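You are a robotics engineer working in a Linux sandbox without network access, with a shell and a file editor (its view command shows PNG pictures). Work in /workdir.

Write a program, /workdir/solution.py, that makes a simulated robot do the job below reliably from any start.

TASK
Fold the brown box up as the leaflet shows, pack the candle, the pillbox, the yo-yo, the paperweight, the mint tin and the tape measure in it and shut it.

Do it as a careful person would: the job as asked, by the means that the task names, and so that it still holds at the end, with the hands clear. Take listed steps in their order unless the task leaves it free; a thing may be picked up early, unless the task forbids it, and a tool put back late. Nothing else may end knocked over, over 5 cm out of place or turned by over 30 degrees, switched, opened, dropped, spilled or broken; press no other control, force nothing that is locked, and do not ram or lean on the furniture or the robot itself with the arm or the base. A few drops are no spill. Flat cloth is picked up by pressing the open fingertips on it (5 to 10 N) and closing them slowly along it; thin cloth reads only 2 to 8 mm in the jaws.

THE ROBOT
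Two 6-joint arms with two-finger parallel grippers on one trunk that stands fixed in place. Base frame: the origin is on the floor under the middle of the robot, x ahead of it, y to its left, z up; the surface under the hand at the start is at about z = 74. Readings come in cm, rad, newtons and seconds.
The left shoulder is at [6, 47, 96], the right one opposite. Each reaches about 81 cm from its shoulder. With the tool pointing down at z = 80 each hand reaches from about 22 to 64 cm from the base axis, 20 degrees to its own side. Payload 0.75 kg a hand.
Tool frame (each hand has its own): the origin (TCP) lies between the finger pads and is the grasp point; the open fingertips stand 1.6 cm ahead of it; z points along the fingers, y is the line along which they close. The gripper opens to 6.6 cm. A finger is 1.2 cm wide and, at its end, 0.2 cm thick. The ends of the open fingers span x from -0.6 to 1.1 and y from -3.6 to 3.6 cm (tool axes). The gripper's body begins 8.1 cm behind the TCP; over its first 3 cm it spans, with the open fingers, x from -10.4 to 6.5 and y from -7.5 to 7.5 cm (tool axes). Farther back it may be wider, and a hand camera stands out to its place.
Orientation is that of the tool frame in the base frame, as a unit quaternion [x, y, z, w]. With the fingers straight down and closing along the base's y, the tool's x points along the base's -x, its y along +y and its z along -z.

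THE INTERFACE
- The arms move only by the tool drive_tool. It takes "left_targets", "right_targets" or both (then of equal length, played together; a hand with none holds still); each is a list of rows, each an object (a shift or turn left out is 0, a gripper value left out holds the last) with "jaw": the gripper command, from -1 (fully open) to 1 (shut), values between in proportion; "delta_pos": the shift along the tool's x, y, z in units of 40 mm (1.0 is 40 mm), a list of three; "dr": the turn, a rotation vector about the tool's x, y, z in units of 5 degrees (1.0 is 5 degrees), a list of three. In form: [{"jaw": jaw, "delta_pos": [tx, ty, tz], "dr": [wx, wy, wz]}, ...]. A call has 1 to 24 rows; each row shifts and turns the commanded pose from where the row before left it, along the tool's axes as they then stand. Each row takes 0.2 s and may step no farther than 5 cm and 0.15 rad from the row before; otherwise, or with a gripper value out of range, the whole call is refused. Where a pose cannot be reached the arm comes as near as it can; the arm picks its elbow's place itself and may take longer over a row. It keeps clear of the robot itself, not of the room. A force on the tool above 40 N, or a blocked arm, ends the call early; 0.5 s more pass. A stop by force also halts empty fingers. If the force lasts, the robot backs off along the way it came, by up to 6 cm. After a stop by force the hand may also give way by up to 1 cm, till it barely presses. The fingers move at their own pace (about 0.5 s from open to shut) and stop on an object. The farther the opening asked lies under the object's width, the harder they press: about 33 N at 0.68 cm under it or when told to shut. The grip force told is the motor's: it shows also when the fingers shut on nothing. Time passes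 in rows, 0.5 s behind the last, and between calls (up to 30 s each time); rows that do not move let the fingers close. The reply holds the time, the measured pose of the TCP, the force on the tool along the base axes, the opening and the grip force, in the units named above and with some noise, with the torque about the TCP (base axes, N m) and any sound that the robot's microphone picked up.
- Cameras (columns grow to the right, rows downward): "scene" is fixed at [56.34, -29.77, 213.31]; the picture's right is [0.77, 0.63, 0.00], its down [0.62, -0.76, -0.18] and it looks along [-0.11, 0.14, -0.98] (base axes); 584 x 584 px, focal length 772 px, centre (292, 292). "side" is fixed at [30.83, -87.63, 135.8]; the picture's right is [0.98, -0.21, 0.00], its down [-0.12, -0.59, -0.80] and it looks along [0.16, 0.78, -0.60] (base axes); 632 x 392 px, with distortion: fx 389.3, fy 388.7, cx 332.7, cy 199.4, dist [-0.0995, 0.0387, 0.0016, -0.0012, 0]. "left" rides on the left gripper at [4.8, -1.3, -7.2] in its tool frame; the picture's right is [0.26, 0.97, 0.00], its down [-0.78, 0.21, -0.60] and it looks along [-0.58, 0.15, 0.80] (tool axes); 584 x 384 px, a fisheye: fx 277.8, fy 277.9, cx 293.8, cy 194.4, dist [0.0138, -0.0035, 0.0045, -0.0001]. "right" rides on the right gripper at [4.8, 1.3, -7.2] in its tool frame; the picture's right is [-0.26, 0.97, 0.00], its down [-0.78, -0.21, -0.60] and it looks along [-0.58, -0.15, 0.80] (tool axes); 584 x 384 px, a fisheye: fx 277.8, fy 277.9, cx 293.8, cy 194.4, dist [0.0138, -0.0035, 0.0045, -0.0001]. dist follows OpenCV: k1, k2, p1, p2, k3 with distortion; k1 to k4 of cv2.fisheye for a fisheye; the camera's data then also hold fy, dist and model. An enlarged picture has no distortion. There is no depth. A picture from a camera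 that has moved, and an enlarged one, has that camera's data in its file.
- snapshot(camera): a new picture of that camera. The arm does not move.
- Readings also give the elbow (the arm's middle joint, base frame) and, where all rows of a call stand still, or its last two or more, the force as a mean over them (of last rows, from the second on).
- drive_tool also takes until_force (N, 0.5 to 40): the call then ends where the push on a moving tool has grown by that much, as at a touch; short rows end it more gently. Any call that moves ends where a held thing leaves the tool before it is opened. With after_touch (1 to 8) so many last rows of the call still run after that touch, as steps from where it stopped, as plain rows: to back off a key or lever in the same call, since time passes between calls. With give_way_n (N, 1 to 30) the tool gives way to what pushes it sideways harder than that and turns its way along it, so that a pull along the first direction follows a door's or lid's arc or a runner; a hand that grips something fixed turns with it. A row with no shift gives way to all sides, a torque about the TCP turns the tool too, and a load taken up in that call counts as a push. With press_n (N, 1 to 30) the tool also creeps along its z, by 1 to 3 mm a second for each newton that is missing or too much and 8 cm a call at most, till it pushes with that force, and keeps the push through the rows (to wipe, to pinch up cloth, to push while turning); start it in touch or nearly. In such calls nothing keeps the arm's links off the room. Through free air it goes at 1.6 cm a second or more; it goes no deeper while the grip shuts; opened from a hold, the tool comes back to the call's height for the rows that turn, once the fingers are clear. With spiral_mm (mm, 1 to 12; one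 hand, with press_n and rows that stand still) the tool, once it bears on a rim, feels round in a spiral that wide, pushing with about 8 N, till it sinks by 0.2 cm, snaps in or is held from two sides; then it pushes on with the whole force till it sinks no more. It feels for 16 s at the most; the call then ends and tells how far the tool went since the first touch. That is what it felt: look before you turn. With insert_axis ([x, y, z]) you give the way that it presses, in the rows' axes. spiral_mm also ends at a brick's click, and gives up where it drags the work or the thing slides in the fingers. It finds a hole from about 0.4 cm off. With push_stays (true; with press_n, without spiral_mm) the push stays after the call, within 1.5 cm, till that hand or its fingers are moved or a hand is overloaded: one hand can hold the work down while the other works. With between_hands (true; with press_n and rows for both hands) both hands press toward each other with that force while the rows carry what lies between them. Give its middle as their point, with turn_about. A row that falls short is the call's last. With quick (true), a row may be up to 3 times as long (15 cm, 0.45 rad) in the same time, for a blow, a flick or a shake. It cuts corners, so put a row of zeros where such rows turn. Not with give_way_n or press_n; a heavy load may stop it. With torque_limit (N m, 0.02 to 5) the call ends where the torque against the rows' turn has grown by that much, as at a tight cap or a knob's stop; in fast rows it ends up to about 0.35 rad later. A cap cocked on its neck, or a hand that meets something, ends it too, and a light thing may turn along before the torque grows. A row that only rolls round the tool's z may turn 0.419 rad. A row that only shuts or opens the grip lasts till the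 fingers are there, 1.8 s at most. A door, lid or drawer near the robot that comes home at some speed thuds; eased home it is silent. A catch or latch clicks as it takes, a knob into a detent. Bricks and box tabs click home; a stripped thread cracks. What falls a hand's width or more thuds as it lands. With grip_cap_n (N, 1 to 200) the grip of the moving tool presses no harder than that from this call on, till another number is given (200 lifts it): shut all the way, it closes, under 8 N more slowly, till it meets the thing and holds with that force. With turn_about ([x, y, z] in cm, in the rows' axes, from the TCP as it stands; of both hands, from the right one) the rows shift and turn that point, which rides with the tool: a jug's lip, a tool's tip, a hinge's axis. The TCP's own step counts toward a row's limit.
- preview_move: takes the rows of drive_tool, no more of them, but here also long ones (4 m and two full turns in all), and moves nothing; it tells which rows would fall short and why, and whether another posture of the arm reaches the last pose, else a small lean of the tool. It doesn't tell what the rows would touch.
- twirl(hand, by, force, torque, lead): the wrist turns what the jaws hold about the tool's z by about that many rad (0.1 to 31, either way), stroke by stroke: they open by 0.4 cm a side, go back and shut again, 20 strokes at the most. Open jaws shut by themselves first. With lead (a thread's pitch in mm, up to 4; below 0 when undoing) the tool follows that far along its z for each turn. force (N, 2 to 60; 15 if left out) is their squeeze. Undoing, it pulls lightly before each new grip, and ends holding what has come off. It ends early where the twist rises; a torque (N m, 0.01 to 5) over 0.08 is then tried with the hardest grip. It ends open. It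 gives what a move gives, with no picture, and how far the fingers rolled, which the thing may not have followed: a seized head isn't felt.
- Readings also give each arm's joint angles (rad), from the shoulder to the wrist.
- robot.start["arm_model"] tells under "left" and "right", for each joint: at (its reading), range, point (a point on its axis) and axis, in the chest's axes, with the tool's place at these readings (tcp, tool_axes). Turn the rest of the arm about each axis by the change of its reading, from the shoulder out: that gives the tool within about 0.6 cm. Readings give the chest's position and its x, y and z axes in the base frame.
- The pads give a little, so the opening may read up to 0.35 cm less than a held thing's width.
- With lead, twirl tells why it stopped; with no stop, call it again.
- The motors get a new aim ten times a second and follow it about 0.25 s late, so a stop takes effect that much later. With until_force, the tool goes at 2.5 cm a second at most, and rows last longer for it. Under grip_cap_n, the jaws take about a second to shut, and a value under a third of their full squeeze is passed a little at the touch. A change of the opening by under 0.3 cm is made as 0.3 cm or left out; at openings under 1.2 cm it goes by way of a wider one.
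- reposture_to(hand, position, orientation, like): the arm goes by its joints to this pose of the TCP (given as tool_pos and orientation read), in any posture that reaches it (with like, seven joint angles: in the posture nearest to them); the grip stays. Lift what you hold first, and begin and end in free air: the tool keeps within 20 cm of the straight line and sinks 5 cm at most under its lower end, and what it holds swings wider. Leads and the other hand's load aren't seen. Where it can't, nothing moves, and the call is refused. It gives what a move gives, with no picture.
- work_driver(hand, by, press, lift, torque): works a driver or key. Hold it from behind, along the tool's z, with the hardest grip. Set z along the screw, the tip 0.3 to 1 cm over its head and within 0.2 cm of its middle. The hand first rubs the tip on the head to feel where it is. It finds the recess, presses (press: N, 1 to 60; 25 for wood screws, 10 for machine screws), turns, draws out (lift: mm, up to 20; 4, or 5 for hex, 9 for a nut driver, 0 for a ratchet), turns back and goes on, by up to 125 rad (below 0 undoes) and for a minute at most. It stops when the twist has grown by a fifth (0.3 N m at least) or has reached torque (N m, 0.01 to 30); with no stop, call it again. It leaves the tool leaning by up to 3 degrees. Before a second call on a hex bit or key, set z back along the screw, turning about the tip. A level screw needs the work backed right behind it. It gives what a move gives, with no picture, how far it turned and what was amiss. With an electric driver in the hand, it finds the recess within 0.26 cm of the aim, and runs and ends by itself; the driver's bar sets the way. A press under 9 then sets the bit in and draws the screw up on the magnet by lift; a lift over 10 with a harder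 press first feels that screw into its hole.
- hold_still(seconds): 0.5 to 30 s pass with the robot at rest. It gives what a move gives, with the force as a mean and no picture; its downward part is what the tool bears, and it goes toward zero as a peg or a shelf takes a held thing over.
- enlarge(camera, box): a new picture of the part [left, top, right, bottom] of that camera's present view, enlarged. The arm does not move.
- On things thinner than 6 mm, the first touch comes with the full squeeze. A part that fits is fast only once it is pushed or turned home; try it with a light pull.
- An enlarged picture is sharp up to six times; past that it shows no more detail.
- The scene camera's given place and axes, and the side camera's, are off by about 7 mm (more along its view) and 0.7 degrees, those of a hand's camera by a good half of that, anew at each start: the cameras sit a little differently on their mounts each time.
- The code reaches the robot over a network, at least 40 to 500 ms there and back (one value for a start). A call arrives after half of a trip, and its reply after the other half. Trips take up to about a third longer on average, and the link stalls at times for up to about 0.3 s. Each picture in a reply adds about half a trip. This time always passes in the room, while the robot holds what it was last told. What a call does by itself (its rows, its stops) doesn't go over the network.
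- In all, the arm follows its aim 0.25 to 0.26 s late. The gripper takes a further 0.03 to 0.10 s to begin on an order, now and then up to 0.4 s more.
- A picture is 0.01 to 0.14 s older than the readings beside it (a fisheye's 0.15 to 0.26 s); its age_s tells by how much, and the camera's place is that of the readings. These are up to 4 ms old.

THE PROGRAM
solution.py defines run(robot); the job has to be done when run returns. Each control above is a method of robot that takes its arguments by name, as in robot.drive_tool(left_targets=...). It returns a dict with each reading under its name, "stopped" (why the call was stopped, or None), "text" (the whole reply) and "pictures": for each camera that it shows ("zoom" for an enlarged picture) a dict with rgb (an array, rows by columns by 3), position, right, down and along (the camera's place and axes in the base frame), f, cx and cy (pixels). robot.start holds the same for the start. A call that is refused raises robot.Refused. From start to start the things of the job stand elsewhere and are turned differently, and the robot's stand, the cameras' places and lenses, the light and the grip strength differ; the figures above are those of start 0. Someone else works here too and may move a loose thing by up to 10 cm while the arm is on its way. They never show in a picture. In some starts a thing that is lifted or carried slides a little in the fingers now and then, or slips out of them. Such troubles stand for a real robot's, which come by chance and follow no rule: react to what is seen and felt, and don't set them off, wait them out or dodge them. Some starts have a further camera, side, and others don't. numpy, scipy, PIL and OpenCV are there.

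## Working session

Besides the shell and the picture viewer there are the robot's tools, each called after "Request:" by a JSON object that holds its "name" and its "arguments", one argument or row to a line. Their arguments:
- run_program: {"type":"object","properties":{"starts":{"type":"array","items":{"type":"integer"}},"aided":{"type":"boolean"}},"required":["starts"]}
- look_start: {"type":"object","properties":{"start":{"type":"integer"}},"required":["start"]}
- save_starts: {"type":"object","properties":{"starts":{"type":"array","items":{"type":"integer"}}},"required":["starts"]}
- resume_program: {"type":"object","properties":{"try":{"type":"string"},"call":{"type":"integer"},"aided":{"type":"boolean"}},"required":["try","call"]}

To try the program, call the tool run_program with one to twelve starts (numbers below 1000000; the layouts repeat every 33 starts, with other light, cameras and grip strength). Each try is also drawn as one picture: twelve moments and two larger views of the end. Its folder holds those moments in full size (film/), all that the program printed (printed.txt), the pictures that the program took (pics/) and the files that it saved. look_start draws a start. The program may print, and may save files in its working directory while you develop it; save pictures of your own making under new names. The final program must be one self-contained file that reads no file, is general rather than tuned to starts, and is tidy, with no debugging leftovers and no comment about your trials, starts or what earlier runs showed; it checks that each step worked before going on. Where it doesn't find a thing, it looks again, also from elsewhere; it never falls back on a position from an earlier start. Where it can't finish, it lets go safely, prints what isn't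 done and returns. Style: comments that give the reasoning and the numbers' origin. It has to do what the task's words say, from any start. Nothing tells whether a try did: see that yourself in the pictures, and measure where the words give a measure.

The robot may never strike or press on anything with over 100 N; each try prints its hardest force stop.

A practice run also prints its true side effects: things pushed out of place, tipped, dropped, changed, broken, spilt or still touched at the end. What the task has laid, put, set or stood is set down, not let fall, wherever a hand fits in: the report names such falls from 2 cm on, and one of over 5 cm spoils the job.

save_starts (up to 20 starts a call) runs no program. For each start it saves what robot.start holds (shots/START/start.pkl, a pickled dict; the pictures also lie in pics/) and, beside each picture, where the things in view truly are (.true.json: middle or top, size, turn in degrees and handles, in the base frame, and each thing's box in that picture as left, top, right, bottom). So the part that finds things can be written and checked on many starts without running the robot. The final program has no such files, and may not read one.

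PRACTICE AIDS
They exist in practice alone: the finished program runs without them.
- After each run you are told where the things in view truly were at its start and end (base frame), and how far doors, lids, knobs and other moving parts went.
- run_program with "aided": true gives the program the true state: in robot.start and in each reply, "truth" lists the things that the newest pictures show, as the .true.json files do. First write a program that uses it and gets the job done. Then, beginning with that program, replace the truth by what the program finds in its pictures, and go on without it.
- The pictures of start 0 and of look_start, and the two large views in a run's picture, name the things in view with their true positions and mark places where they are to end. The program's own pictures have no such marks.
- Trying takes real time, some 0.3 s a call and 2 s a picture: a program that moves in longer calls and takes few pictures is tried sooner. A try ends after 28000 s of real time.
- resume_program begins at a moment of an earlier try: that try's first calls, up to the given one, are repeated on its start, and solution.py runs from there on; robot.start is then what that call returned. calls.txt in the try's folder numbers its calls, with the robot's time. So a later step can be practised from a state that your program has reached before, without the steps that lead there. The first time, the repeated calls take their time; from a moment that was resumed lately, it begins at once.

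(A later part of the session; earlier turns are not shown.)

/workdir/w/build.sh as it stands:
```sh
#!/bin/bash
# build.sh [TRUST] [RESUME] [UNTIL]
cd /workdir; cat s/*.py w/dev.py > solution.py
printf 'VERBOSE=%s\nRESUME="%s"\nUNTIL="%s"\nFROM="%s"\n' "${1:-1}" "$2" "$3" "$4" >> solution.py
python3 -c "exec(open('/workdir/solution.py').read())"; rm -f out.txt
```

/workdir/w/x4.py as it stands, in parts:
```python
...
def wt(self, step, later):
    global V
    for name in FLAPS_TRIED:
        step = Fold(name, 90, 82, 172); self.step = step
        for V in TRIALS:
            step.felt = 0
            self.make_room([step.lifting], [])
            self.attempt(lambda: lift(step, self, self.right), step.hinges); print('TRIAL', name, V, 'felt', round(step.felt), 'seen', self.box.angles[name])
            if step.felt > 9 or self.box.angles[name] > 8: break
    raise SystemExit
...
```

Request:
{"name": "resume_program", "arguments": {
  "try": "104_start152",
  "call": 279
}}

```text
start 152: the program ran to its end; ended at 773 s after 147 calls; force stops 0; side effects: none; picture: runs/107_start152/film.png
truly, at the start (base frame, cm): brown box middle [43.4, -0.8, 74.1], turned 178.0 degrees; candle middle [34.0, 31.9, 76.2], turned -88.0 degrees; brown box inside top [43.4, -1.0, 74.3], turned 178.0 degrees; pillbox middle [34.4, 22.9, 75.8], turned -88.0 degrees; yo-yo middle [43.0, 32.3, 76.2], turned -88.0 degrees; paperweight middle [43.3, 23.3, 75.9], turned -88.0 degrees; mint tin middle [52.0, 32.7, 75.7], turned -88.0 degrees; tape measure middle [52.1, 23.6, 75.7], turned -88.0 degrees; brown box right side middle [31.0, -0.5, 74.1], turned to 0.0 degrees (shut 90.0, open 0.0); brown box right front ear middle [31.4, 10.7, 74.1], turned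 to -0.0 degrees (shut 90.0, open 0.0); brown box right back ear middle [30.7, -11.3, 74.1], turned to 0.0 degrees (shut 90.0, open 0.0); brown box front wall middle [43.8, 10.1, 74.1], turned to -0.0 degrees (shut 90.0, open 0.0); brown box wall top middle [43.8, 12.7, 74.1], turned to -0.0 degrees (shut 90.0, open 0.0); brown box back wall middle [43.1, -11.8, 74.1], turned to -0.0 degrees (shut 90.0, open 0.0); blue kit board middle [43.2, 27.8, 74.4], turned -88.0 degrees; brown box inner wall middle [43.9, 15.2, 74.1], turned to 0.0 degrees (shut 90.0, open 0.0)
truly, at the end (base frame, cm): brown box middle [40.5, -11.2, 74.2], turned 176.0 degrees; candle middle [34.0, 31.9, 76.2], turned -88.0 degrees; brown box inside top [40.5, -11.4, 74.3], turned 176.0 degrees; pillbox middle [34.4, 22.9, 75.8], turned -88.0 degrees; yo-yo middle [43.0, 32.3, 76.2], turned -88.0 degrees; paperweight middle [43.3, 23.3, 75.9], turned -88.0 degrees; mint tin middle [52.0, 32.7, 75.7], turned -88.0 degrees; tape measure middle [52.1, 23.6, 75.7], turned -88.0 degrees; brown box lid flap middle [38.2, -42.4, 74.2], turned to 0.1 degrees (shut 90.0, open 0.0); brown box lid middle [38.9, -32.5, 74.1], turned to 0.0 degrees (shut 90.0, open 0.0); brown box right lid wing middle [27.5, -31.9, 74.2], turned to 0.3 degrees (shut 90.0, open 0.0); brown box left lid wing middle [50.3, -33.6, 74.2], turned to 0.5 degrees (shut 90.0, open 0.0); blue kit board middle [43.2, 27.8, 74.4], turned -88.0 degrees; brown box back wall middle [39.7, -22.1, 74.2], turned to -0.0 degrees (shut 90.0, open 0.0); brown box right back ear middle [28.8, -21.2, 76.3], turned to -11.0 degrees (shut 90.0, open 0.0); brown box left back ear middle [51.9, -23.0, 74.9], turned to 0.2 degrees (shut 90.0,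 open 0.0)
truly, parts that move: brown box right side turns from 90 (shut) to 0 (open) degrees: 0 at the start, 0 to 89.3 on the way, 82.1 at the end; brown box right front ear turns from 90 (shut) to 0 (open) degrees: -0 at the start, -11 to -0 on the way, -11 at the end; brown box right back ear turns from 90 (shut) to 0 (open) degrees: 0 at the start, -11 to 0 on the way, -11 at the end; brown box front wall turns from 90 (shut) to 0 (open) degrees: -0 at the start, -0 to 0.7 on the way, 0.3 at the end; brown box wall top turns from 90 (shut) to 0 (open) degrees: -0 at the start, -0 to 0.3 on the way, 0.3 at the end; brown box back wall turns from 90 (shut) to 0 (open) degrees: -0 at the start, -0.1 to 0.1 on the way, -0 at the end; brown box inner wall turns from 90 (shut) to 0 (open) degrees: 0 at the start, 0 to 0.2 on the way, 0.2 at the end; brown box lid flap turns from 90 (shut) to 0 (open) degrees: 0 at the start, 0 to 8.6 on the way, 0.1 at the end
```

```bash
cd /workdir; grep -v "look\|carry\|way" runs/107_start152/out.txt; w/build.sh 1 "104_start152/state_279.pkl" "" ""; cat w/x4.py >> solution.py; echo "TRIALS=[dict(deeper=.02,firm=17,wait=6,slow=2)]*2" >> solution.py
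```

```text
      6.19 4:6.19/9 9:6.13/13 14:4.34/0 22:1.71/0
TRIAL far side {'deeper': -0.05, 'firm': 14.5} felt 8 seen 0
      6.27 4:6.24/8 9:6.19/13 14:6.13/12 22:5.99/13 30:4.76/6 45:4.12/13
TRIAL far side {'deeper': -0.05, 'firm': 14.5} felt 30 seen 15
      5.57 4:5.54/10 9:4.12/2 14:2.02/0
TRIAL far wing {'deeper': -0.05, 'firm': 14.5} felt 4 seen 0
      5.63 4:5.60/10 9:4.12/3 14:1.90/2
TRIAL far wing {'deeper': -0.05, 'firm': 14.5} felt 4 seen 0
      5.43 4:5.40/9 9:3.86/1 14:1.68/1
TRIAL near wing {'deeper': -0.05, 'firm': 14.5} felt 4 seen 9
      5.26 4:5.24/9 9:3.56/1
TRIAL tuck {'deeper': -0.05, 'firm': 14.5} felt 0 seen 22.5
```

Request:
{"name": "resume_program", "arguments": {
  "try": "104_start152",
  "call": 279
}}

```text
start 152: the program ran to its end; ended at 736 s after 127 calls; force stops 0; side effects: none; picture: runs/108_start152/film.png
truly, at the start (base frame, cm): brown box middle [43.4, -0.8, 74.1], turned 178.0 degrees; candle middle [34.0, 31.9, 76.2], turned -88.0 degrees; brown box inside top [43.4, -1.0, 74.3], turned 178.0 degrees; pillbox middle [34.4, 22.9, 75.8], turned -88.0 degrees; yo-yo middle [43.0, 32.3, 76.2], turned -88.0 degrees; paperweight middle [43.3, 23.3, 75.9], turned -88.0 degrees; mint tin middle [52.0, 32.7, 75.7], turned -88.0 degrees; tape measure middle [52.1, 23.6, 75.7], turned -88.0 degrees; brown box right side middle [31.0, -0.5, 74.1], turned to 0.0 degrees (shut 90.0, open 0.0); brown box right front ear middle [31.4, 10.7, 74.1], turned to -0.0 degrees (shut 90.0, open 0.0); brown box right back ear middle [30.7, -11.3, 74.1], turned to 0.0 degrees (shut 90.0, open 0.0); brown box front wall middle [43.8, 10.1, 74.1], turned to -0.0 degrees (shut 90.0, open 0.0); brown box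 wall top middle [43.8, 12.7, 74.1], turned to -0.0 degrees (shut 90.0, open 0.0); brown box back wall middle [43.1, -11.8, 74.1], turned to -0.0 degrees (shut 90.0, open 0.0); blue kit board middle [43.2, 27.8, 74.4], turned -88.0 degrees; brown box inner wall middle [43.9, 15.2, 74.1], turned to 0.0 degrees (shut 90.0, open 0.0)
truly, at the end (base frame, cm): brown box middle [40.6, -10.7, 74.2], turned 176.0 degrees; candle middle [34.0, 31.9, 76.2], turned -88.0 degrees; brown box inside top [40.6, -10.9, 74.3], turned 176.0 degrees; pillbox middle [34.4, 22.9, 75.8], turned -88.0 degrees; yo-yo middle [43.0, 32.3, 76.2], turned -88.0 degrees; paperweight middle [43.3, 23.3, 75.9], turned -88.0 degrees; mint tin middle [52.0, 32.7, 75.7], turned -88.0 degrees; tape measure middle [52.1, 23.6, 75.7], turned -88.0 degrees; brown box lid flap middle [38.4, -41.9, 74.4], turned to 8.5 degrees (shut 90.0, open 0.0); brown box lid middle [39.1, -32.0, 74.1], turned to 0.0 degrees (shut 90.0, open 0.0); brown box right lid wing middle [27.7, -31.5, 74.2], turned to 2.6 degrees (shut 90.0, open 0.0); brown box left lid wing middle [50.5, -33.0, 74.2], turned to 1.6 degrees (shut 90.0, open 0.0); blue kit board middle [43.2, 27.8, 74.4], turned -88.0 degrees; brown box back wall middle [39.8, -21.6, 74.2], turned to -0.0 degrees (shut 90.0, open 0.0); brown box right back ear middle [28.9, -20.7, 76.3], turned to -11.0 degrees (shut 90.0, open 0.0); brown box right front ear middle [30.4, 1.2, 76.3], turned to -11.0 degrees (shut 90.0, open 0.0)
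truly, parts that move: brown box right side turns from 90 (shut) to 0 (open) degrees: 0 at the start, 0 to 89.1 on the way, 82.3 at the end; brown box right front ear turns from 90 (shut) to 0 (open) degrees: -0 at the start, -11 to -0 on the way, -11 at the end; brown box right back ear turns from 90 (shut) to 0 (open) degrees: 0 at the start, -11 to 0 on the way, -11 at the end; brown box front wall turns from 90 (shut) to 0 (open) degrees: -0 at the start, -0 to 0.7 on the way, 0.4 at the end; brown box wall top turns from 90 (shut) to 0 (open) degrees: -0 at the start, -0 to 0.3 on the way, 0.3 at the end; brown box back wall turns from 90 (shut) to 0 (open) degrees: -0 at the start, -0.1 to 0.1 on the way, -0 at the end; brown box inner wall turns from 90 (shut) to 0 (open) degrees: 0 at the start, 0 to 0.2 on the way, 0.2 at the end; brown box lid flap turns from 90 (shut) to 0 (open) degrees: 0 at the start, 0 to 21.6 on the way, 8.5 at the end
```

```bash
cd /workdir; grep -v "look\|carry\|way" runs/108_start152/out.txt
```

```text
      6.16 4:6.10/16 9:6.05/14 14:5.99/14 22:4.03/0
TRIAL far side {'deeper': 0.02, 'firm': 17, 'wait': 6, 'slow': 2} felt 8 seen 12.5
      5.43 4:5.38/16 9:2.74/3
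TRIAL far wing {'deeper': 0.02, 'firm': 17, 'wait': 6, 'slow': 2} felt 0 seen 0
      5.38 4:5.29/16 9:5.26/15 14:3.08/0
TRIAL far wing {'deeper': 0.02, 'firm': 17, 'wait': 6, 'slow': 2} felt 4 seen 0
      4.90 4:4.84/16 9:4.79/15 14:2.74/0
TRIAL near wing {'deeper': 0.02, 'firm': 17, 'wait': 6, 'slow': 2} felt 4 seen 9
      4.76 4:4.70/16 9:4.68/15 14:4.62/16 22:2.30/0
TRIAL tuck {'deeper': 0.02, 'firm': 17, 'wait': 6, 'slow': 2} felt 8 seen 24
```

```bash
cd /workdir; w/build.sh 1 "104_start152/state_279.pkl" "" ""; cat w/x4.py >> solution.py; echo "TRIALS=[dict(deeper=.0,firm=22,wait=4,slow=1,wide=1)]*2" >> solution.py; sed -i 's/if step.felt > 9 or self.box.angles\[name\] > 8: break/if step.felt > 9: break/' solution.py w/x4.py
```

```text
(no output)
```

Request:
{"name": "resume_program", "arguments": {
  "try": "104_start152",
  "call": 279
}}

```text
start 152: the program ran to its end; ended at 894 s after 218 calls; force stops 2, the hardest at 40 N; side effects: none; picture: runs/109_start152/film.png
truly, at the start (base frame, cm): brown box middle [43.4, -0.8, 74.1], turned 178.0 degrees; candle middle [34.0, 31.9, 76.2], turned -88.0 degrees; brown box inside top [43.4, -1.0, 74.3], turned 178.0 degrees; pillbox middle [34.4, 22.9, 75.8], turned -88.0 degrees; yo-yo middle [43.0, 32.3, 76.2], turned -88.0 degrees; paperweight middle [43.3, 23.3, 75.9], turned -88.0 degrees; mint tin middle [52.0, 32.7, 75.7], turned -88.0 degrees; tape measure middle [52.1, 23.6, 75.7], turned -88.0 degrees; brown box right side middle [31.0, -0.5, 74.1], turned to 0.0 degrees (shut 90.0, open 0.0); brown box right front ear middle [31.4, 10.7, 74.1], turned to -0.0 degrees (shut 90.0, open 0.0); brown box right back ear middle [30.7, -11.3, 74.1], turned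 to 0.0 degrees (shut 90.0, open 0.0); brown box front wall middle [43.8, 10.1, 74.1], turned to -0.0 degrees (shut 90.0, open 0.0); brown box wall top middle [43.8, 12.7, 74.1], turned to -0.0 degrees (shut 90.0, open 0.0); brown box back wall middle [43.1, -11.8, 74.1], turned to -0.0 degrees (shut 90.0, open 0.0); blue kit board middle [43.2, 27.8, 74.4], turned -88.0 degrees; brown box inner wall middle [43.9, 15.2, 74.1], turned to 0.0 degrees (shut 90.0, open 0.0)
truly, at the end (base frame, cm): brown box middle [41.0, -8.1, 74.2], turned 177.0 degrees; candle middle [34.0, 31.9, 76.2], turned -88.0 degrees; brown box inside top [41.0, -8.3, 74.3], turned 177.0 degrees; pillbox middle [34.4, 22.9, 75.8], turned -88.0 degrees; yo-yo middle [43.0, 32.3, 76.2], turned -88.0 degrees; paperweight middle [43.3, 23.3, 75.9], turned -88.0 degrees; mint tin middle [52.0, 32.7, 75.7], turned -88.0 degrees; tape measure middle [52.1, 23.6, 75.7], turned -88.0 degrees; brown box lid flap middle [39.3, -39.2, 74.9], turned to 23.4 degrees (shut 90.0, open 0.0); brown box lid middle [39.8, -29.4, 74.1], turned to 0.0 degrees (shut 90.0, open 0.0); brown box right lid wing middle [28.5, -29.1, 74.6], turned to 13.6 degrees (shut 90.0, open 0.0); blue kit board middle [43.2, 27.8, 74.4], turned -88.0 degrees; brown box left lid wing middle [51.2, -30.3, 74.2], turned to 2.9 degrees (shut 90.0, open 0.0); brown box right front ear middle [30.7, 3.6, 76.3], turned to -11.0 degrees (shut 90.0, open 0.0); brown box right back ear middle [29.5, -18.3, 76.3], turned to -11.1 degrees (shut 90.0, open 0.0); brown box back wall middle [40.4, -19.0, 74.2], turned to -0.0 degrees (shut 90.0, open 0.0)
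truly, parts that move: brown box right side turns from 90 (shut) to 0 (open) degrees: 0 at the start, 0 to 89.3 on the way, 82.3 at the end; brown box right front ear turns from 90 (shut) to 0 (open) degrees: -0 at the start, -11 to -0 on the way, -11 at the end; brown box right back ear turns from 90 (shut) to 0 (open) degrees: 0 at the start, -11.1 to 0 on the way, -11.1 at the end; brown box front wall turns from 90 (shut) to 0 (open) degrees: -0 at the start, -0 to 0.7 on the way, 0.2 at the end; brown box wall top turns from 90 (shut) to 0 (open) degrees: -0 at the start, -0 to 0.3 on the way, 0.3 at the end; brown box back wall turns from 90 (shut) to 0 (open) degrees: -0 at the start, -0.4 to -0 on the way, -0 at the end; brown box inner wall turns from 90 (shut) to 0 (open) degrees: 0 at the start, 0 to 0.2 on the way, 0.2 at the end; brown box lid flap turns from 90 (shut) to 0 (open) degrees: 0 at the start, 0 to 53.1 on the way, 23.4 at the end
```

```bash
cd /workdir; grep -v "look\|carry\|way" runs/109_start152/out.txt
```

```text
      6.33 4:6.27/20 9:6.22/18 14:2.07/0
TRIAL far side {'deeper': 0.0, 'firm': 22, 'wait': 4, 'slow': 1, 'wide': 1} felt 4 seen 0
   STOP 344 row 2 (right hand): the force on the tool passed its limit 
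TRIAL far side {'deeper': 0.0, 'firm': 22, 'wait': 4, 'slow': 1, 'wide': 1} felt 8 seen 12
      6.30 4:6.22/19 9:5.07/0 14:0.34/1
TRIAL far wing {'deeper': 0.0, 'firm': 22, 'wait': 4, 'slow': 1, 'wide': 1} felt 4 seen 0
      6.10 4:6.02/19 9:5.96/17 14:3.56/0 22:0.00/26
TRIAL far wing {'deeper': 0.0, 'firm': 22, 'wait': 4, 'slow': 1, 'wide': 1} felt 8 seen 0
      5.80 4:5.71/20 9:5.66/18 14:5.57/18 22:3.05/0
TRIAL near wing {'deeper': 0.0, 'firm': 22, 'wait': 4, 'slow': 1, 'wide': 1} felt 8 seen 13.5
      5.77 4:5.60/18 9:4.42/16 14:3.39/15
   STOP 441 row 2 (right hand): the held thing left the tool; the comma
TRIAL near wing {'deeper': 0.0, 'firm': 22, 'wait': 4, 'slow': 1, 'wide': 1} felt 4 seen 12
   STOP 464 row 2 (right hand): the force on the tool passed its limit 
TRIAL tuck {'deeper': 0.0, 'firm': 22, 'wait': 4, 'slow': 1, 'wide': 1} felt 8 seen 21
      5.88 4:5.77/19 9:5.38/17 14:4.31/17 22:3.39/20 30:3.39/18 45:3.36/17
   STOP 492 row 2 (right hand): the held thing left the tool; the comma
TRIAL tuck {'deeper': 0.0, 'firm': 22, 'wait': 4, 'slow': 1, 'wide': 1} felt 30 seen 21
```

```bash
cd /workdir; ls; ls s; wc -l s/*.py; cat w/build.sh; diff -r s w/s_bak19a && echo same
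```

```text
pics
runs
s
shots
solution.py
start0
trace.txt
w
a_geo.py
b_arms.py
c_box.py
d_cam.py
e_fit.py
f_room.py
g_steps.py
h_pack.py
i_job.py
   227 s/a_geo.py
   262 s/b_arms.py
   191 s/c_box.py
   123 s/d_cam.py
   231 s/e_fit.py
   195 s/f_room.py
   775 s/g_steps.py
   463 s/h_pack.py
   309 s/i_job.py
  2776 total
#!/bin/bash
# build.sh [TRUST] [RESUME] [UNTIL]
cd /workdir; cat s/*.py w/dev.py > solution.py
printf 'VERBOSE=%s\nRESUME="%s"\nUNTIL="%s"\nFROM="%s"\n' "${1:-1}" "$2" "$3" "$4" >> solution.py
python3 -c "exec(open('/workdir/solution.py').read())"; rm -f out.txt
same
```

```bash
cd /workdir; sed -n 1,330p s/g_steps.py
```

```text
# ------------------------------------------------------------------------------------------- folding steps
# All poses here are in the box frame. A step tells what room it needs, works, and is judged by the next look.

class Step:
    name = ""
    hinges = ()     # creases that the step may change a lot, in the order in which to look for them
    tries = 4

    def done(self, job):
        raise NotImplementedError

    def will_do(self, job):
        """Whether the job can go on although the tries are used up."""
        return False

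    def needs(self, box):
        raise NotImplementedError

    def run(self, job):
        raise NotImplementedError


def blend(keys, count):
    """`count` + 1 rows spread evenly through a table of key rows."""
    places = np.linspace(0, len(keys) - 1, count + 1)
    return np.array([np.interp(places, range(len(keys)), column) for column in np.transpose(keys)]).T


def tipped(degrees):
    """Fingers pointing down and by this much toward the box's front."""
    return vec(0, sin(degrees), -cos(degrees))


class Pin:
    """A hand that holds the box down by pressing on a spot of it."""

    def __init__(self, hand, spot, pitches, opening):
        # The fingers close across the box, which turns the hand's bulky side away from the other hand.
        self.need = Need(hand, {k: [hand_at(spot, tipped(k), SIDE[hand] * X, opening)] for k in pitches})

    def press(self, job, glance=False):
        arm, pose = job.arms[self.need.hand], self.need.ways[job.way(self.need)][0]
        job.hover(arm, pose, glance=glance)
        arm.line(job.world(pose), step=1.5)
        arm.bear(23)


class Flap(NamedTuple):
    hinge: np.ndarray
    out: np.ndarray
    length: float
    sign: int


FLAPS = {"far side": Flap(PANELS["far side"].hinge, X, 4.55, -1),
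         "near side": Flap(PANELS["near side"].hinge, -X, 4.55, 1),
         "far wing": Flap(PANELS["far wing"].hinge, X, 3.79, -1),
         "near wing": Flap(PANELS["near wing"].hinge, -X, 3.79, 1),
         "tuck": Flap(PANELS["tuck"].hinge, -Y, 3.74, -1),
         "wall top": Flap(vec(0, 13.5, CARD / 2), Y, 4.62, 1)}      # its two creases act as one


def bend_of(box):
    return box.angles["wall top"] + box.angles["inner wall"]


def resting(bent):
    """The angle to which a crease springs back after it was bent so far."""
    return max(0.55 * bent - 4.6, 0)


class Fold(Step):
    """Fold a flap with one hand: the inner fingertip holds the card down, the outer finger folds."""
    tries = 18
    ROLL = 48           # the hand rolls outward no farther, or its finger rail meets the table
    PAD_LEAN = 6        # a finger's inner face falls back from its tip by this angle

    def __init__(self, hinge, wanted, least, bend_to):
        """The flap is to rest at `wanted` degrees, for which it is bent to `bend_to`."""
        self.name, self.hinges, self.flap = f"folding the {hinge}", (hinge,), FLAPS[hinge]
        self.wanted, self.least, self.bend_to = wanted, least, bend_to
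        self.felt = 0.0         # where the flap rests, going by how far the jaws carried it
        self.deeper = 0.02      # by how much the outer fingertip is pressed in farther than the inner one
        # A firm grip keeps the edge on the outer fingertip as the crease breaks. On the front strip it would
        # drag the inner fingertip over the first of the two creases.
        self.firmly = 11 if hinge == "wall top" else 14.5
        self.lifts = 0          # how many were made in a row
        flap, signs = self.flap, (self.flap.sign, -self.flap.sign)
        self.lifting = Need("right", {
            (sign, lean, top): [self.pose(0.8, k, flap.length + 0.8, sign, lean) for k in (-6, top / 2, top)]
            for lean in (0, 10, -10) for top in (45, 40) for sign in signs})
        self.pinching = Need("right", {(sign, lean): [self.pose(*k, sign, lean) for k in (
            (1.5, 0, WIDE), (1.5, 24, 5.5), (1.5, self.ROLL, 5), (3.9, 0, WIDE), (3.9, self.ROLL, 1))]
            for sign in signs for lean in (0, 10, -10, 18, -18)})

    def angle(self, box):
        """Pictures tell small angles only to about 10 degrees; there the feel decides, unless they belie it.

        Lifts that slipped may have raised the flap all the same, so with each of them the pictures count more."""
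        seen = bend_of(box) if self.hinges == ("wall top",) else box.angles[self.hinges[0]]
        doubt = (seen, 9, 4, 0)[min(self.lifts, 3)]
        return seen if seen >= 30 else max(self.felt * (self.felt < 40), seen - doubt, 0)

    def done(self, job):
        return self.angle(job.box) >= self.wanted

    def will_do(self, job):
        return self.angle(job.box) >= self.least

    def lies_flat(self, box):
        return self.angle(box) < 9      # the edge is then too low for a pad to get under it

    def needs(self, box):
        return [self.lifting, self.pinching] if self.lies_flat(box) else [self.pinching]

    def run(self, job):
        start = self.angle(job.box)
        self.lifts, self.felt = (self.lifts + 1) * self.lies_flat(job.box), 0.0
        if self.lifts:
            self.lift(job, job.right)
        else:
            self.pinch(job, job.right, min(start, 100))

    def pose(self, inset, roll, width, sign, lean, opening=None, rise=0.0):
        """The inner fingertip stands `inset` inside the crease."""
        tip = self.flap.hinge - self.flap.out * inset + UP * CARD / 2
        # A fingertip that rolls or leans stands on its edge or corner, a little higher.
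        raised = tip + UP * (rise + 0.15 * sin(roll) + 0.6 * abs(sin(lean)))
        return straddle(raised, self.flap.out, roll, width, sign, opening).pitched(lean * sign, tip)

    def lift(self, job, arm):
        """Pinch the flat flap between its cut edge and a fingertip inside its crease, and roll it up."""
        sign, lean, top = job.way(self.lifting)
        width = min(self.flap.length + 2.1, WIDE)
        # Both tips have to bear: the inner one to hold by friction, the outer one to get all of the 3 mm edge.
        step_down = CARD - 0.03 + self.deeper
        roll = -np.degrees(step_down / width)

        def pose(roll, gap=width, opening=None, rise=0.0):
            inset = (width + gap) / 2 - self.flap.length - 0.45     # the outer tip starts 0.45 cm off the edge
            return job.world(self.pose(inset, roll, gap, sign, lean, opening, rise + max(-sin(roll) * gap - CARD, 0)))

        job.hover(arm, job.box.own(pose(roll, opening=width)))
        arm.line(pose(roll, rise=0.6))
        arm.settle()
        arm.push = -5 * UP
        arm.line(pose(roll), step=0.4)
        arm.bear(27)
        for _ in range(2):
            roll -= np.degrees(step_down / width + sign * arm.pose().R[2, 1])
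            arm.follow([pose(roll)] * 2)
        # While both tips share the push, a harder grip would drag the inner one over the card.
        held = arm.grip(0, cap=11)
        if self.hinges == ("wall top",) and held < self.flap.length + 0.4:
            self.deeper -= 0.03     # the inner wall's crease must not break first; the other would then stay flat
            raise Snag("the inner fingertip slid over the crease")
        # The crease resists most just before it breaks, and more so if hurried, so the first rows are short.
        for goal, rows in ((4, 3), (14, 4), (22, 2), (30, 2), (top, 3)):
            arm.ease_off()
            arm.follow(pose(k, held) for k in np.linspace(roll, goal, rows + 1)[1:])
            roll, arm.cap = goal, self.firmly
            if arm.read("width") < min(held, self.flap.length + 0.5) - 0.5 - roll / 60:
                break
            self.felt = resting(1.3 * (roll + 3))       # the flap is a shorter lever than the pinch, and turns more
        if self.felt < 5 and self.hinges != ("wall top",):
            self.deeper, self.firmly = min(self.deeper + 0.02, 0.04), min(self.firmly + 1.5, 19)
        arm.unload(rise=0.5)
        arm.cap = 200
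        arm.follow(job.world(self.pose(0, k, gap, sign, lean, gap, 0.6))
                   for k, gap in blend([(roll, arm.read("width")), (min(roll, 10), WIDE)], 4)[1:])

    def pinch_plan(self, inset, start):
        """Rows of flap angle, hand roll and opening that keep the flap's edge on one spot of the outer pad."""
        def outer_face(angle):      # root, direction and edge, seen from the inner fingertip
            way = vec(cos(angle), sin(angle))
            root = vec(inset + way[1] * CARD / 2, -(way[0] + 1) * CARD / 2)
            return root, way, root + self.flap.length * way

        spot, roll, rows = min(outer_face(start)[2][1], 2.2), 0.0, []
        for angle in np.linspace(start, self.bend_to, int(max(self.bend_to - start, 0) / 5) + 2):
            edge = outer_face(min(angle, 125))[2]
            follows = np.arctan2(edge[1], edge[0]) - np.arcsin(min(spot / np.linalg.norm(edge), 0.99))
            roll = min(self.ROLL, max(roll, np.degrees(follows)))
            hand = np.array([(cos(roll), sin(roll)), (-sin(roll), cos(roll))])
            root, way, edge = (hand @ k for k in outer_face(angle))
            width = edge[0] - max(edge[1], 0) * np.tan(np.radians(self.PAD_LEAN))
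            if root[1] < 0 < way[1] - 1e-3:     # past upright it is the fingertip that bears on the face
                width = max(width * (edge[1] > 0), root[0] - way[0] * root[1] / way[1])
            # With the flap nearly in line with the pinch, closing would only crush it.
            if rows and (width < 0.5 or (roll == self.ROLL and angle - roll < 42 and angle < 95)):
                break
            rows.append((angle, roll, width))
        return np.array(rows)

    def pinch(self, job, arm, start):
        """Stand the inner fingertip inside the crease and close the outer finger over the raised flap."""
        sign, lean = job.way(self.pinching)
        if start >= self.wanted - 4:
            self.wanted -= 2        # a crease that comes this near may have given all it can
        inset = min(3.9, WIDE - 0.5 - self.flap.length * cos(start) - sin(start) * CARD / 2)
        plan = self.pinch_plan(inset, start)
        _, roll, width = plan[0]

        def pose(roll, width, opening, rise=0.0):
            return self.pose(inset, roll, width, sign, lean, opening, rise)

        job.hover(arm, pose(roll, WIDE, WIDE))
        arm.line(job.world(pose(roll, WIDE, WIDE, 0.5)))
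        arm.settle(0.12, 2)
        arm.push = -5 * UP
        arm.line(job.world(pose(roll, WIDE, WIDE)))
        arm.bear(22)
        arm.cap = 10
        arm.follow(job.world(pose(roll, *k)) for k in blend([(WIDE, WIDE), (width, width - 0.8)], 3)[1:])
        stalled = 0.4 + np.clip(arm.read("width") - width, 0, 0.5)      # the jaws may be off the plan from the start
        for first in range(1, len(plan), 5):
            # The jaws are asked for less than the plan so that they press; the flap holds them back by `lag`.
            part, lag = plan[first:first + 5], np.clip(arm.read("width") - arm.opening, 0, 0.8)
            asked = np.maximum(part[:, 2] - np.where(part[:, 0] < 100, 0.8, 0.3), 0)
            arm.cap = 10 if part[0, 0] < 100 else 20
            arm.ease_off()
            arm.follow(job.world(pose(roll, min(k + lag, width), k)) for (_, roll, width), k in zip(part, asked))
            angle, roll, width = part[-1]
            if arm.read("width") > width + stalled:
                break
            if arm.read("finger_force") > 3:
                self.felt = resting(angle)
        arm.unload(rise=0.4)
        arm.cap = 200
        arm.follow(job.world(pose(roll, gap, gap, 0.4))
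                   for roll, gap in blend([(roll, arm.read("width")), (15, WIDE)], 8)[1:])


class Ear(Step):
    """Turn an ear in: one fingertip stands on the floor and the other swings the ear round it.

    The outer finger leans away at first so that it pushes low; a push at the top would fold the side over."""
    # Heading of the outer finger, roll, opening, share of the lean.
    SWING = blend([(-54, 6, 6.6, 1), (-38, 6, 6.6, 1), (-20, 5, 6.3, 1), (0, 4, 5.3, 0.75), (18, 4, 3.9, 0.33),
                   (33, 4, 2.5, 0), (40, 4, 1.0, 0)], 24)

    def __init__(self, end, place):
        self.name, self.hinges = f"turning the {end} {place} ear in", (f"{end} side", f"{end} {place} ear")
        self.along, self.inward = (Y if place == "front" else -Y), -ENDS[end] * X
        self.tip = self.along * 5.8 - self.inward * (HALF_WIDTH - 2.2) + UP * CARD
        self.ways = {(first, lean, sign): [self.pose(row, lean, sign) for row in self.SWING[first::4]]
                     for lean in (24, 20) for first in (0, 4) for sign in (1, -1)}

    def pose(self, row, lean, sign, width=None):
        heading, roll, planned, share = row
        tip, width = self.tip + UP * 0.5 * sin(lean * share), width or planned
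        pose = straddle(tip, self.along * cos(heading) + self.inward * sin(heading), roll, width, sign, width)
        return pose.pitched(-lean * share * sign * self.inward[0] * self.along[1], tip)

    def done(self, job):
        return job.box.angles[self.hinges[1]] >= 55

    def will_do(self, job):
        return job.box.angles[self.hinges[1]] >= 42

    def needs(self, box):
        """Where room is short the first rows are left out, unless the ear is seen to stand outward."""
        outward = box.angles[self.hinges[1]] < -12
        return [Need("right", {way: poses for way, poses in self.ways.items() if not (outward and way[0])})]

    def run(self, job):
        arm, (first, *way) = job.right, job.way(*self.needs(job.box))
        start, aside = self.pose(self.SWING[first], *way), 0.3 * self.along - 1.1 * self.inward
        job.hover(arm, start.shifted(aside))
        arm.line(job.world(start.shifted(aside + 0.6 * UP)))
        arm.line(job.world(start.shifted(0.5 * UP)), step=0.6)
        arm.settle(0.15, 2)
        arm.push = -5 * UP
        arm.line(job.world(start))
        arm.bear(21)
        arm.cap = 8
        for last in range(first + 4, len(self.SWING), 4):
            arm.ease_off()
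            arm.follow(job.world(self.pose(row, *way)) for row in self.SWING[last - 3:last + 1])
            if arm.read("width") > self.SWING[last, 2] + 0.5:
                break
        arm.follow(job.world(self.pose(self.SWING[last - k], *way, min(WIDE, self.SWING[last, 2] + k)))
                   for k in range(1, 5))
        arm.cap = 200


FRONT_HINGE = PANELS["front wall"].hinge


class RaiseFront(Step):
    """The left finger gets under the bent-up inner wall and swings the whole strip up; the right pins the floor.

    It pushes 7.8 cm from the hinge, since a shorter lever bends the wall's top crease instead."""
    name, hinges = "raising the front wall", ("front wall",)

    def __init__(self):
        self.pin = Pin("right", vec(4, -2, CARD), (20,), 4)
        self.need = Need("left", {(roll, pitch): [self.pose(*k, pitch) for k in [(11.4, 2.5, -40), (10, 0.5, -40)]
                                                  + self.stroke(roll)[4::2] + self.retreat(roll)]
                                  for pitch in (0, -8, 8) for roll in (-12, -26, -40)})

    @staticmethod
    def stroke(roll):
        """Fingertip from the hinge (y, z) and the hand's roll, which ends as given."""
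        return [(8.2, 0.5, -40), (7.9, 1.6, -40)] + [(7.8 * cos(k), 7.8 * sin(k), end) for k, end
                                                     in np.linspace((22, -40), (106, roll), 7)]

    @staticmethod
    def retreat(roll):
        return [(3, 7.8, min(roll, -25)), (6, 7.5, min(roll, -25)), (8, 12, -20)]

    @staticmethod
    def pose(y, z, roll, pitch):
        tip = FRONT_HINGE + vec(0, y, z)
        return straddle_outer(tip, Y, roll, 5.5, 1, 5.5).pitched(pitch, tip)

    def done(self, job):
        wall = job.box.angles["front wall"]
        return wall >= 24 and wall + bend_of(job.box) / 2 >= 40     # pictures confuse the wall's rise with the bend

    def needs(self, box):
        return [self.pin.need, self.need]

    def run(self, job):
        arm, (roll, pitch) = job.left, job.way(self.need)
        end = max(job.box.front_profile()[0][2, 0], 7.5) + 0.7

        def through(*rows, step):
```

```bash
cd /workdir; cat w/x4.py; cat s/b_arms.py
```

```text
import inspect
def lift(self, job, arm):
        sign, lean, top = job.way(self.lifting)
        width = min(self.flap.length + 2.1, WIDE) if not V.get('wide') else WIDE
        step_down = CARD - 0.03 + V['deeper']
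        roll = -np.degrees(step_down / width)
        def pose(roll, gap=width, opening=None, rise=0.0):
            inset = (width + gap) / 2 - self.flap.length - 0.45
            return job.world(self.pose(inset, roll, gap, sign, lean, opening, rise + max(-sin(roll) * gap - CARD, 0)))
        job.hover(arm, job.box.own(pose(roll, opening=width)), glance=False)
        arm.line(pose(roll, rise=0.6))
        arm.settle()
        arm.push = -5 * UP
        arm.line(pose(roll), step=0.4)
        arm.bear(27)
        for _ in range(2):
            roll -= np.degrees(step_down / width + sign * arm.pose().R[2, 1])
            arm.follow([pose(roll)] * 2)
        held = arm.grip(0, cap=11); log = [f'{held:.2f}']
        for goal, rows in ((4, 3), (9, 2), (14, 2), (22, 2), (30, 2), (top, 3)):
            arm.ease_off()
            arm.follow(pose(k, held) for k in np.linspace(roll, goal, rows * (V.get('slow', 1) if goal < 25 else 1) + 1)[1:])
            roll, arm.cap = goal, V['firm']
            if goal == 4 and V.get('wait'): arm.stay(V['wait'])
            log.append(f'{goal}:{arm.read("width"):.2f}/{arm.read("finger_force"):.0f}')
            if arm.read("width") < min(held, self.flap.length + 0.5) - 0.5 - roll / 60: break
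            self.felt = resting(1.3 * (roll + 3))
        print('     ', ' '.join(log))
        arm.unload(rise=0.5)
        arm.cap = 200
        arm.follow(job.world(self.pose(0, k, gap, sign, lean, gap, 0.6))
                   for k, gap in blend([(roll, arm.read("width")), (min(roll, 10), WIDE)], 4)[1:])
def wt(self, step, later):
    global V
    for name in FLAPS_TRIED:
        step = Fold(name, 90, 82, 172); self.step = step
        for V in TRIALS:
            step.felt = 0
            self.make_room([step.lifting], [])
            self.attempt(lambda: lift(step, self, self.right), step.hinges); print('TRIAL', name, V, 'felt', round(step.felt), 'seen', self.box.angles[name])
            if step.felt > 9: break
    raise SystemExit
Dev.work_through = wt
FLAPS_TRIED = ['far side', 'far wing', 'near wing', 'tuck']


# -------------------------------------------------------------------------------------------------- motion

class Snag(Exception):
    """A move ended early; the step backs off, looks and tries again."""


class Unfinished(Exception):
    """A step cannot be done."""


class Rig:
    """The robot, its newest readings and its two arms."""

    def __init__(self, robot):
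        self.robot, self.reply, self.clicks = robot, robot.start, 0
        self.right, self.left = Arm(self, "right"), Arm(self, "left")
        self.arms = (self.right, self.left)

    def call(self, control, **arguments):
        self.reply = {**self.reply, **getattr(self.robot, control)(**arguments)}      # pictures come without readings
        for line in re.findall(r"heard:.*", self.reply["text"]):
            self.clicks += line.count("click")
        return self.reply

    def picture(self, camera, room, part=None):
        if part is None:
            picture = self.call("snapshot", camera=camera)["pictures"][camera]
        else:
            picture = self.call("enlarge", camera=camera, box=[int(k) for k in part])["pictures"]["zoom"]
        return Camera(picture, self.bodies(), room)

    def bodies(self):
        return np.concatenate([arm.body() for arm in self.arms])


class Arm:
    """Moves a hand to true poses: it allows for the joints' zero errors, their friction and the wanted push."""

    def __init__(self, rig, hand):
        self.rig, self.hand = rig, hand
        self.zero = np.zeros(6)         # true joint angles less their readings
        self.mount = np.zeros(6)        # error of the hand camera's given place and axes
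        self.way = np.zeros(6)          # side of its dead band that each joint stands on, -1 to 1
        self.trim = np.zeros(3)         # shift of the aim that the last goal turned out to need
        self.push = np.zeros(3)         # force to exert, base axes
        self.opening, self.cap, self.cap_sent = WIDE, 200, 200
        self.sent = self.command()      # the commanded pose, from which rows count
        self.goal, self.aimed = self.pose(), self.joints()
        self.in_step = True             # whether `sent` is known to be what the robot holds
        self.loaded = False             # whether it carries a thing

    def read(self, name):
        return self.rig.reply[f"{self.hand}_{name}"]

    def reading(self):
        return Pose(vec(*self.read("tool_pos")), Rotation.from_quat(self.read("orientation")).as_matrix())

    def joints(self):
        return vec(*self.read("joint angles"))[[0, 1, 3, 4, 5, 6]]      # the third reading is no real joint

    def pose(self):
        """The true pose; the tool reading adds the digits that the rounded joint readings lack."""
        q = self.joints()
        return forward(self.hand, q + self.zero).shifted(self.reading().p - forward(self.hand, q).p)

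    def command(self):
        """The commanded pose, as the readings betray it: the hand hangs below it, 0.13 cm less for each newton."""
        here = self.reading()
        q = inverse(self.hand, here.p, here.R)
        return forward(self.hand, q - sag_of(self.hand, q)).shifted(-0.13 * self.read("ft_force")[2] * UP)

    def body(self):
        return body_of(self.hand, self.joints() + self.zero, self.read("width"))

    def is_up(self):
        return self.pose().tips[2] > TABLE + 8

    def sweep(self, pose):
        """Balls that cover the arm on its way to `pose`."""
        return np.concatenate([body_of(self.hand, q) for q in np.linspace(self.joints(), self.solve(pose), 5)])

    def solve(self, pose):
        q = inverse(self.hand, pose.p, pose.R)
        if np.isnan(q).any():
            raise Snag(f"a pose is out of the {self.hand} arm's reach")
        return q

    def aim(self, pose):
        """The pose to command so that the hand comes to `pose` and pushes as asked."""
        q = self.solve(pose.shifted(self.trim))
        self.way = np.clip(self.way + (q - self.aimed) / 0.0012, -1, 1)
        p, _, points, axes = linkage(self.hand, q)
        give = SOFTNESS * (np.cross(axes, p - points) @ self.push) / 100
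        # While pressing, the shoulder's dead band must stay taken up toward the push, or the push is lost.
        self.way[1] = np.clip(self.way[1] + give[1] / 0.003, -1, 1)
        sag = sag_of(self.hand, q)
        friction = (DEAD_BAND + DEAD_BAND_PER_SAG * abs(sag)) * self.way
        self.goal, self.aimed = pose.opened(None), q
        return forward(self.hand, np.clip(q - self.zero - sag + friction + give, *(JOINT_RANGE + (0.01, -0.01)).T))

    def stations_to(self, pose, last, quick):
        """The commanded poses, a row apart, that lead from the command `last` to `pose`."""
        aim = self.aim(pose)
        if pose.opening is not None:
            self.opening = pose.opening
        shift, twist = aim.p - last.p, rotation_vector(last.R.T @ aim.R)
        count = int(max(np.linalg.norm(shift) / 4.8, np.linalg.norm(twist) / 0.148) / (3 if quick else 1)) + 1
        return [Pose(last.p + shift * k, last.R @ spin(twist * k), self.opening)
                for k in np.arange(1, count + 1) / count]

    def follow(self, poses, quick=False):
        """Pass through the poses, about one to a row."""
        poses = list(poses)
        for pose in poses:
            self.solve(pose.shifted(self.trim))
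        while poses:
            stations, owners = [], []
            while poses and len(stations) < 20:
                more = self.stations_to(poses[0], stations[-1] if stations else self.sent, quick)
                stations += more
                owners += [poses.pop(0)] * len(more)
            for first in range(0, len(stations), 24):
                row = self.send(stations[first:first + 24], quick)
                if row is not None:
                    poses = owners[first + row:] + poses
                    self.aimed = self.joints() + self.zero
                    break

    def send(self, stations, quick):
        """Drive through the stations. Returns the one to go on from if a harmless stop broke the call off."""
        rows = [{"jaw": float(np.clip(1 - 2 * b.opening / WIDE, -1, 1)), "delta_pos": list((b.p - a.p) @ a.R / 4),
                 "dr": list(np.degrees(rotation_vector(a.R.T @ b.R)) / 5)}
                for a, b in zip([self.sent] + stations, stations)]
        options = {"quick": True} if quick else {}
        if self.cap != self.cap_sent:
            options["grip_cap_n"] = self.cap_sent = self.cap
        reply = self.rig.call("drive_tool", **{f"{self.hand}_targets": rows}, **options)
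        short = re.search(r"out of reach.*", reply["text"])       # a row that falls short is the call's last
        trouble = reply["stopped"] or (short and short[0])
        where = re.search(r"row (\d+)", trouble or "")
        row = min(int(where[1]) if where else len(rows), len(rows)) - 1
        self.sent = stations[row]
        if not trouble:
            return None
        self.opening = self.sent.opening
        if not reply["stopped"]:
            self.in_step = False
            raise Snag(f"the {self.hand} hand fell short")
        # Any stop sets the command of both hands to where they stand, and so ends their pushes.
        for arm in self.rig.arms:
            arm.sent = arm.command()
        if "left the tool" in trouble and not self.loaded:
            # A flap that slides out of a pinch is part of folding it.
            for arm in self.rig.arms:
                if arm is not self and arm.push.any():
                    arm.stay()
            return row
        for arm in self.rig.arms:
            arm.stand()
        raise Snag(re.split(r"[;(]", trouble.split(": ", 1)[-1])[0].strip())

    def stand(self):
        """Take the present pose as the goal."""
        self.goal, self.aimed = self.pose(), self.joints() + self.zero
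        self.push, self.trim = np.zeros(3), np.zeros(3)

    def straight(self, *stops, step=3.0, start=None):
        """Poses on straight lines through the stops."""
        poses, last = [], start or self.goal
        for stop in stops:
            shift, twist = stop.p - last.p, rotation_vector(last.R.T @ stop.R)
            count = int(max(np.linalg.norm(shift) / step, np.linalg.norm(twist) / min(0.11, step / 20))) + 1
            poses += [Pose(last.p + shift * k, last.R @ spin(twist * k), stop.opening)
                      for k in np.arange(1, count + 1) / count]
            last = stop
        return poses

    def line(self, *stops, step=3.0):
        self.follow(self.straight(*stops, step=step))

    def travel(self, pose, height=9.0):
        """Go up till the fingertips are `height` over the table, across by the joints, and down to `pose`."""
        def lifted(k):
            return eased(self.hand, k.shifted(UP * max(0.0, TABLE + height - k.tips[2])), spare=-0.25)

        start, end = lifted(self.goal), lifted(pose)
        self.trim = self.trim / 2
        a, b = self.solve(start), self.solve(end)
        count = int(max(abs(b - a)[:3].sum() / 0.1, abs(b - a)[3:].max() / 0.3)) + 1
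        across = [forward(self.hand, a + (b - a) * k / count).opened(pose.opening) for k in range(1, count + 1)]
        # Quick rows cut corners unless a still row stands in each; the last lets the arm come to rest.
        rise = self.straight(start) + [start] if np.linalg.norm(start.p - self.goal.p) > 0.3 else []
        drop = [end] + self.straight(pose, start=end) if np.linalg.norm(end.p - pose.p) > 0.3 else []
        self.follow(rise + across + drop + [pose], quick=True)

    def stay(self, rows=1):
        self.follow([self.goal] * rows)

    def settle(self, within=0.1, tries=3):
        """Close the gap that friction leaves between goal and pose."""
        for _ in range(tries):
            gap = self.goal.p - self.pose().p
            if np.linalg.norm(gap) <= within:
                return
            self.trim = np.clip(self.trim + 0.8 * gap, -0.7, 0.7)       # a larger gap is a contact, not friction
            self.stay()

    def bear(self, reading):
        """Press down till the force reads so much; about 10 N of that is the shoulder's friction."""
        self.push = -UP * max(reading - 14, 4)
        self.stay(2)
        for _ in range(4):
            if self.pose().p[2] < self.goal.p[2] - 0.9:
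                raise Snag("the fingertips found nothing to press on")
            missing = reading - self.read("ft_force")[2]
            if missing < 2.5:
                return
            self.push = self.push - UP * min(missing, 13) * 0.9
            self.stay(2)

    def ease_off(self):
        """Press less where the force nears the 40 N at which the robot stops."""
        excess = np.linalg.norm(self.read("ft_force")) - 29
        self.push = self.push * np.clip(1 - excess / max(np.linalg.norm(self.push), 1), 0.6, 1)

    def unload(self, rise=0.0):
        """End the push before the hand moves on, or it would drag the card along."""
        if self.push.any() or rise:
            self.push = np.zeros(3)
            self.follow([self.goal.shifted(rise * UP)] * 2)

    def grip(self, opening, cap=200):
        self.opening, self.cap = opening, cap
        self.stay(2)
        return self.read("width")

    def back_off(self):
        """Let go and draw the fingers out along their own length, from wherever a move ended."""
        self.stand()
        here, self.cap = self.pose(), 200
        if here.tips[2] < TABLE + 14:
            # Opening a rolled hand jabs its lower fingertip downward, where it can stick in the card.
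            up = here.shifted((0.3 + abs(here.R[2, 1])) * UP)
            up, out = up.opened(min(self.read("width") + 1.5, WIDE)), up.shifted(-3 * here.R[:, 2])
            out, clear = (eased(self.hand, out.shifted(k * UP)) for k in (0, 7))
            for stops in ([up.opened(None)] * 2, [up] * 2, [out], [clear]):
                with contextlib.suppress(Snag):     # each part of the way out is worth trying
                    self.line(*stops)
        self.regain_step()

    def regain_step(self):
        """A row that fell short leaves the command unknown; a move by the joints sets it to the reading."""
        if not self.in_step:
            here = self.reading()
            with contextlib.suppress(self.rig.robot.Refused):       # as it is close to the other hand
                self.rig.call("reposture_to", hand=self.hand, position=list(here.p + UP),
                              orientation=list(Rotation.from_matrix(here.R).as_quat()), like=self.read("joint angles"))
                self.in_step = True
            self.sent = self.command()
            self.stand()
```

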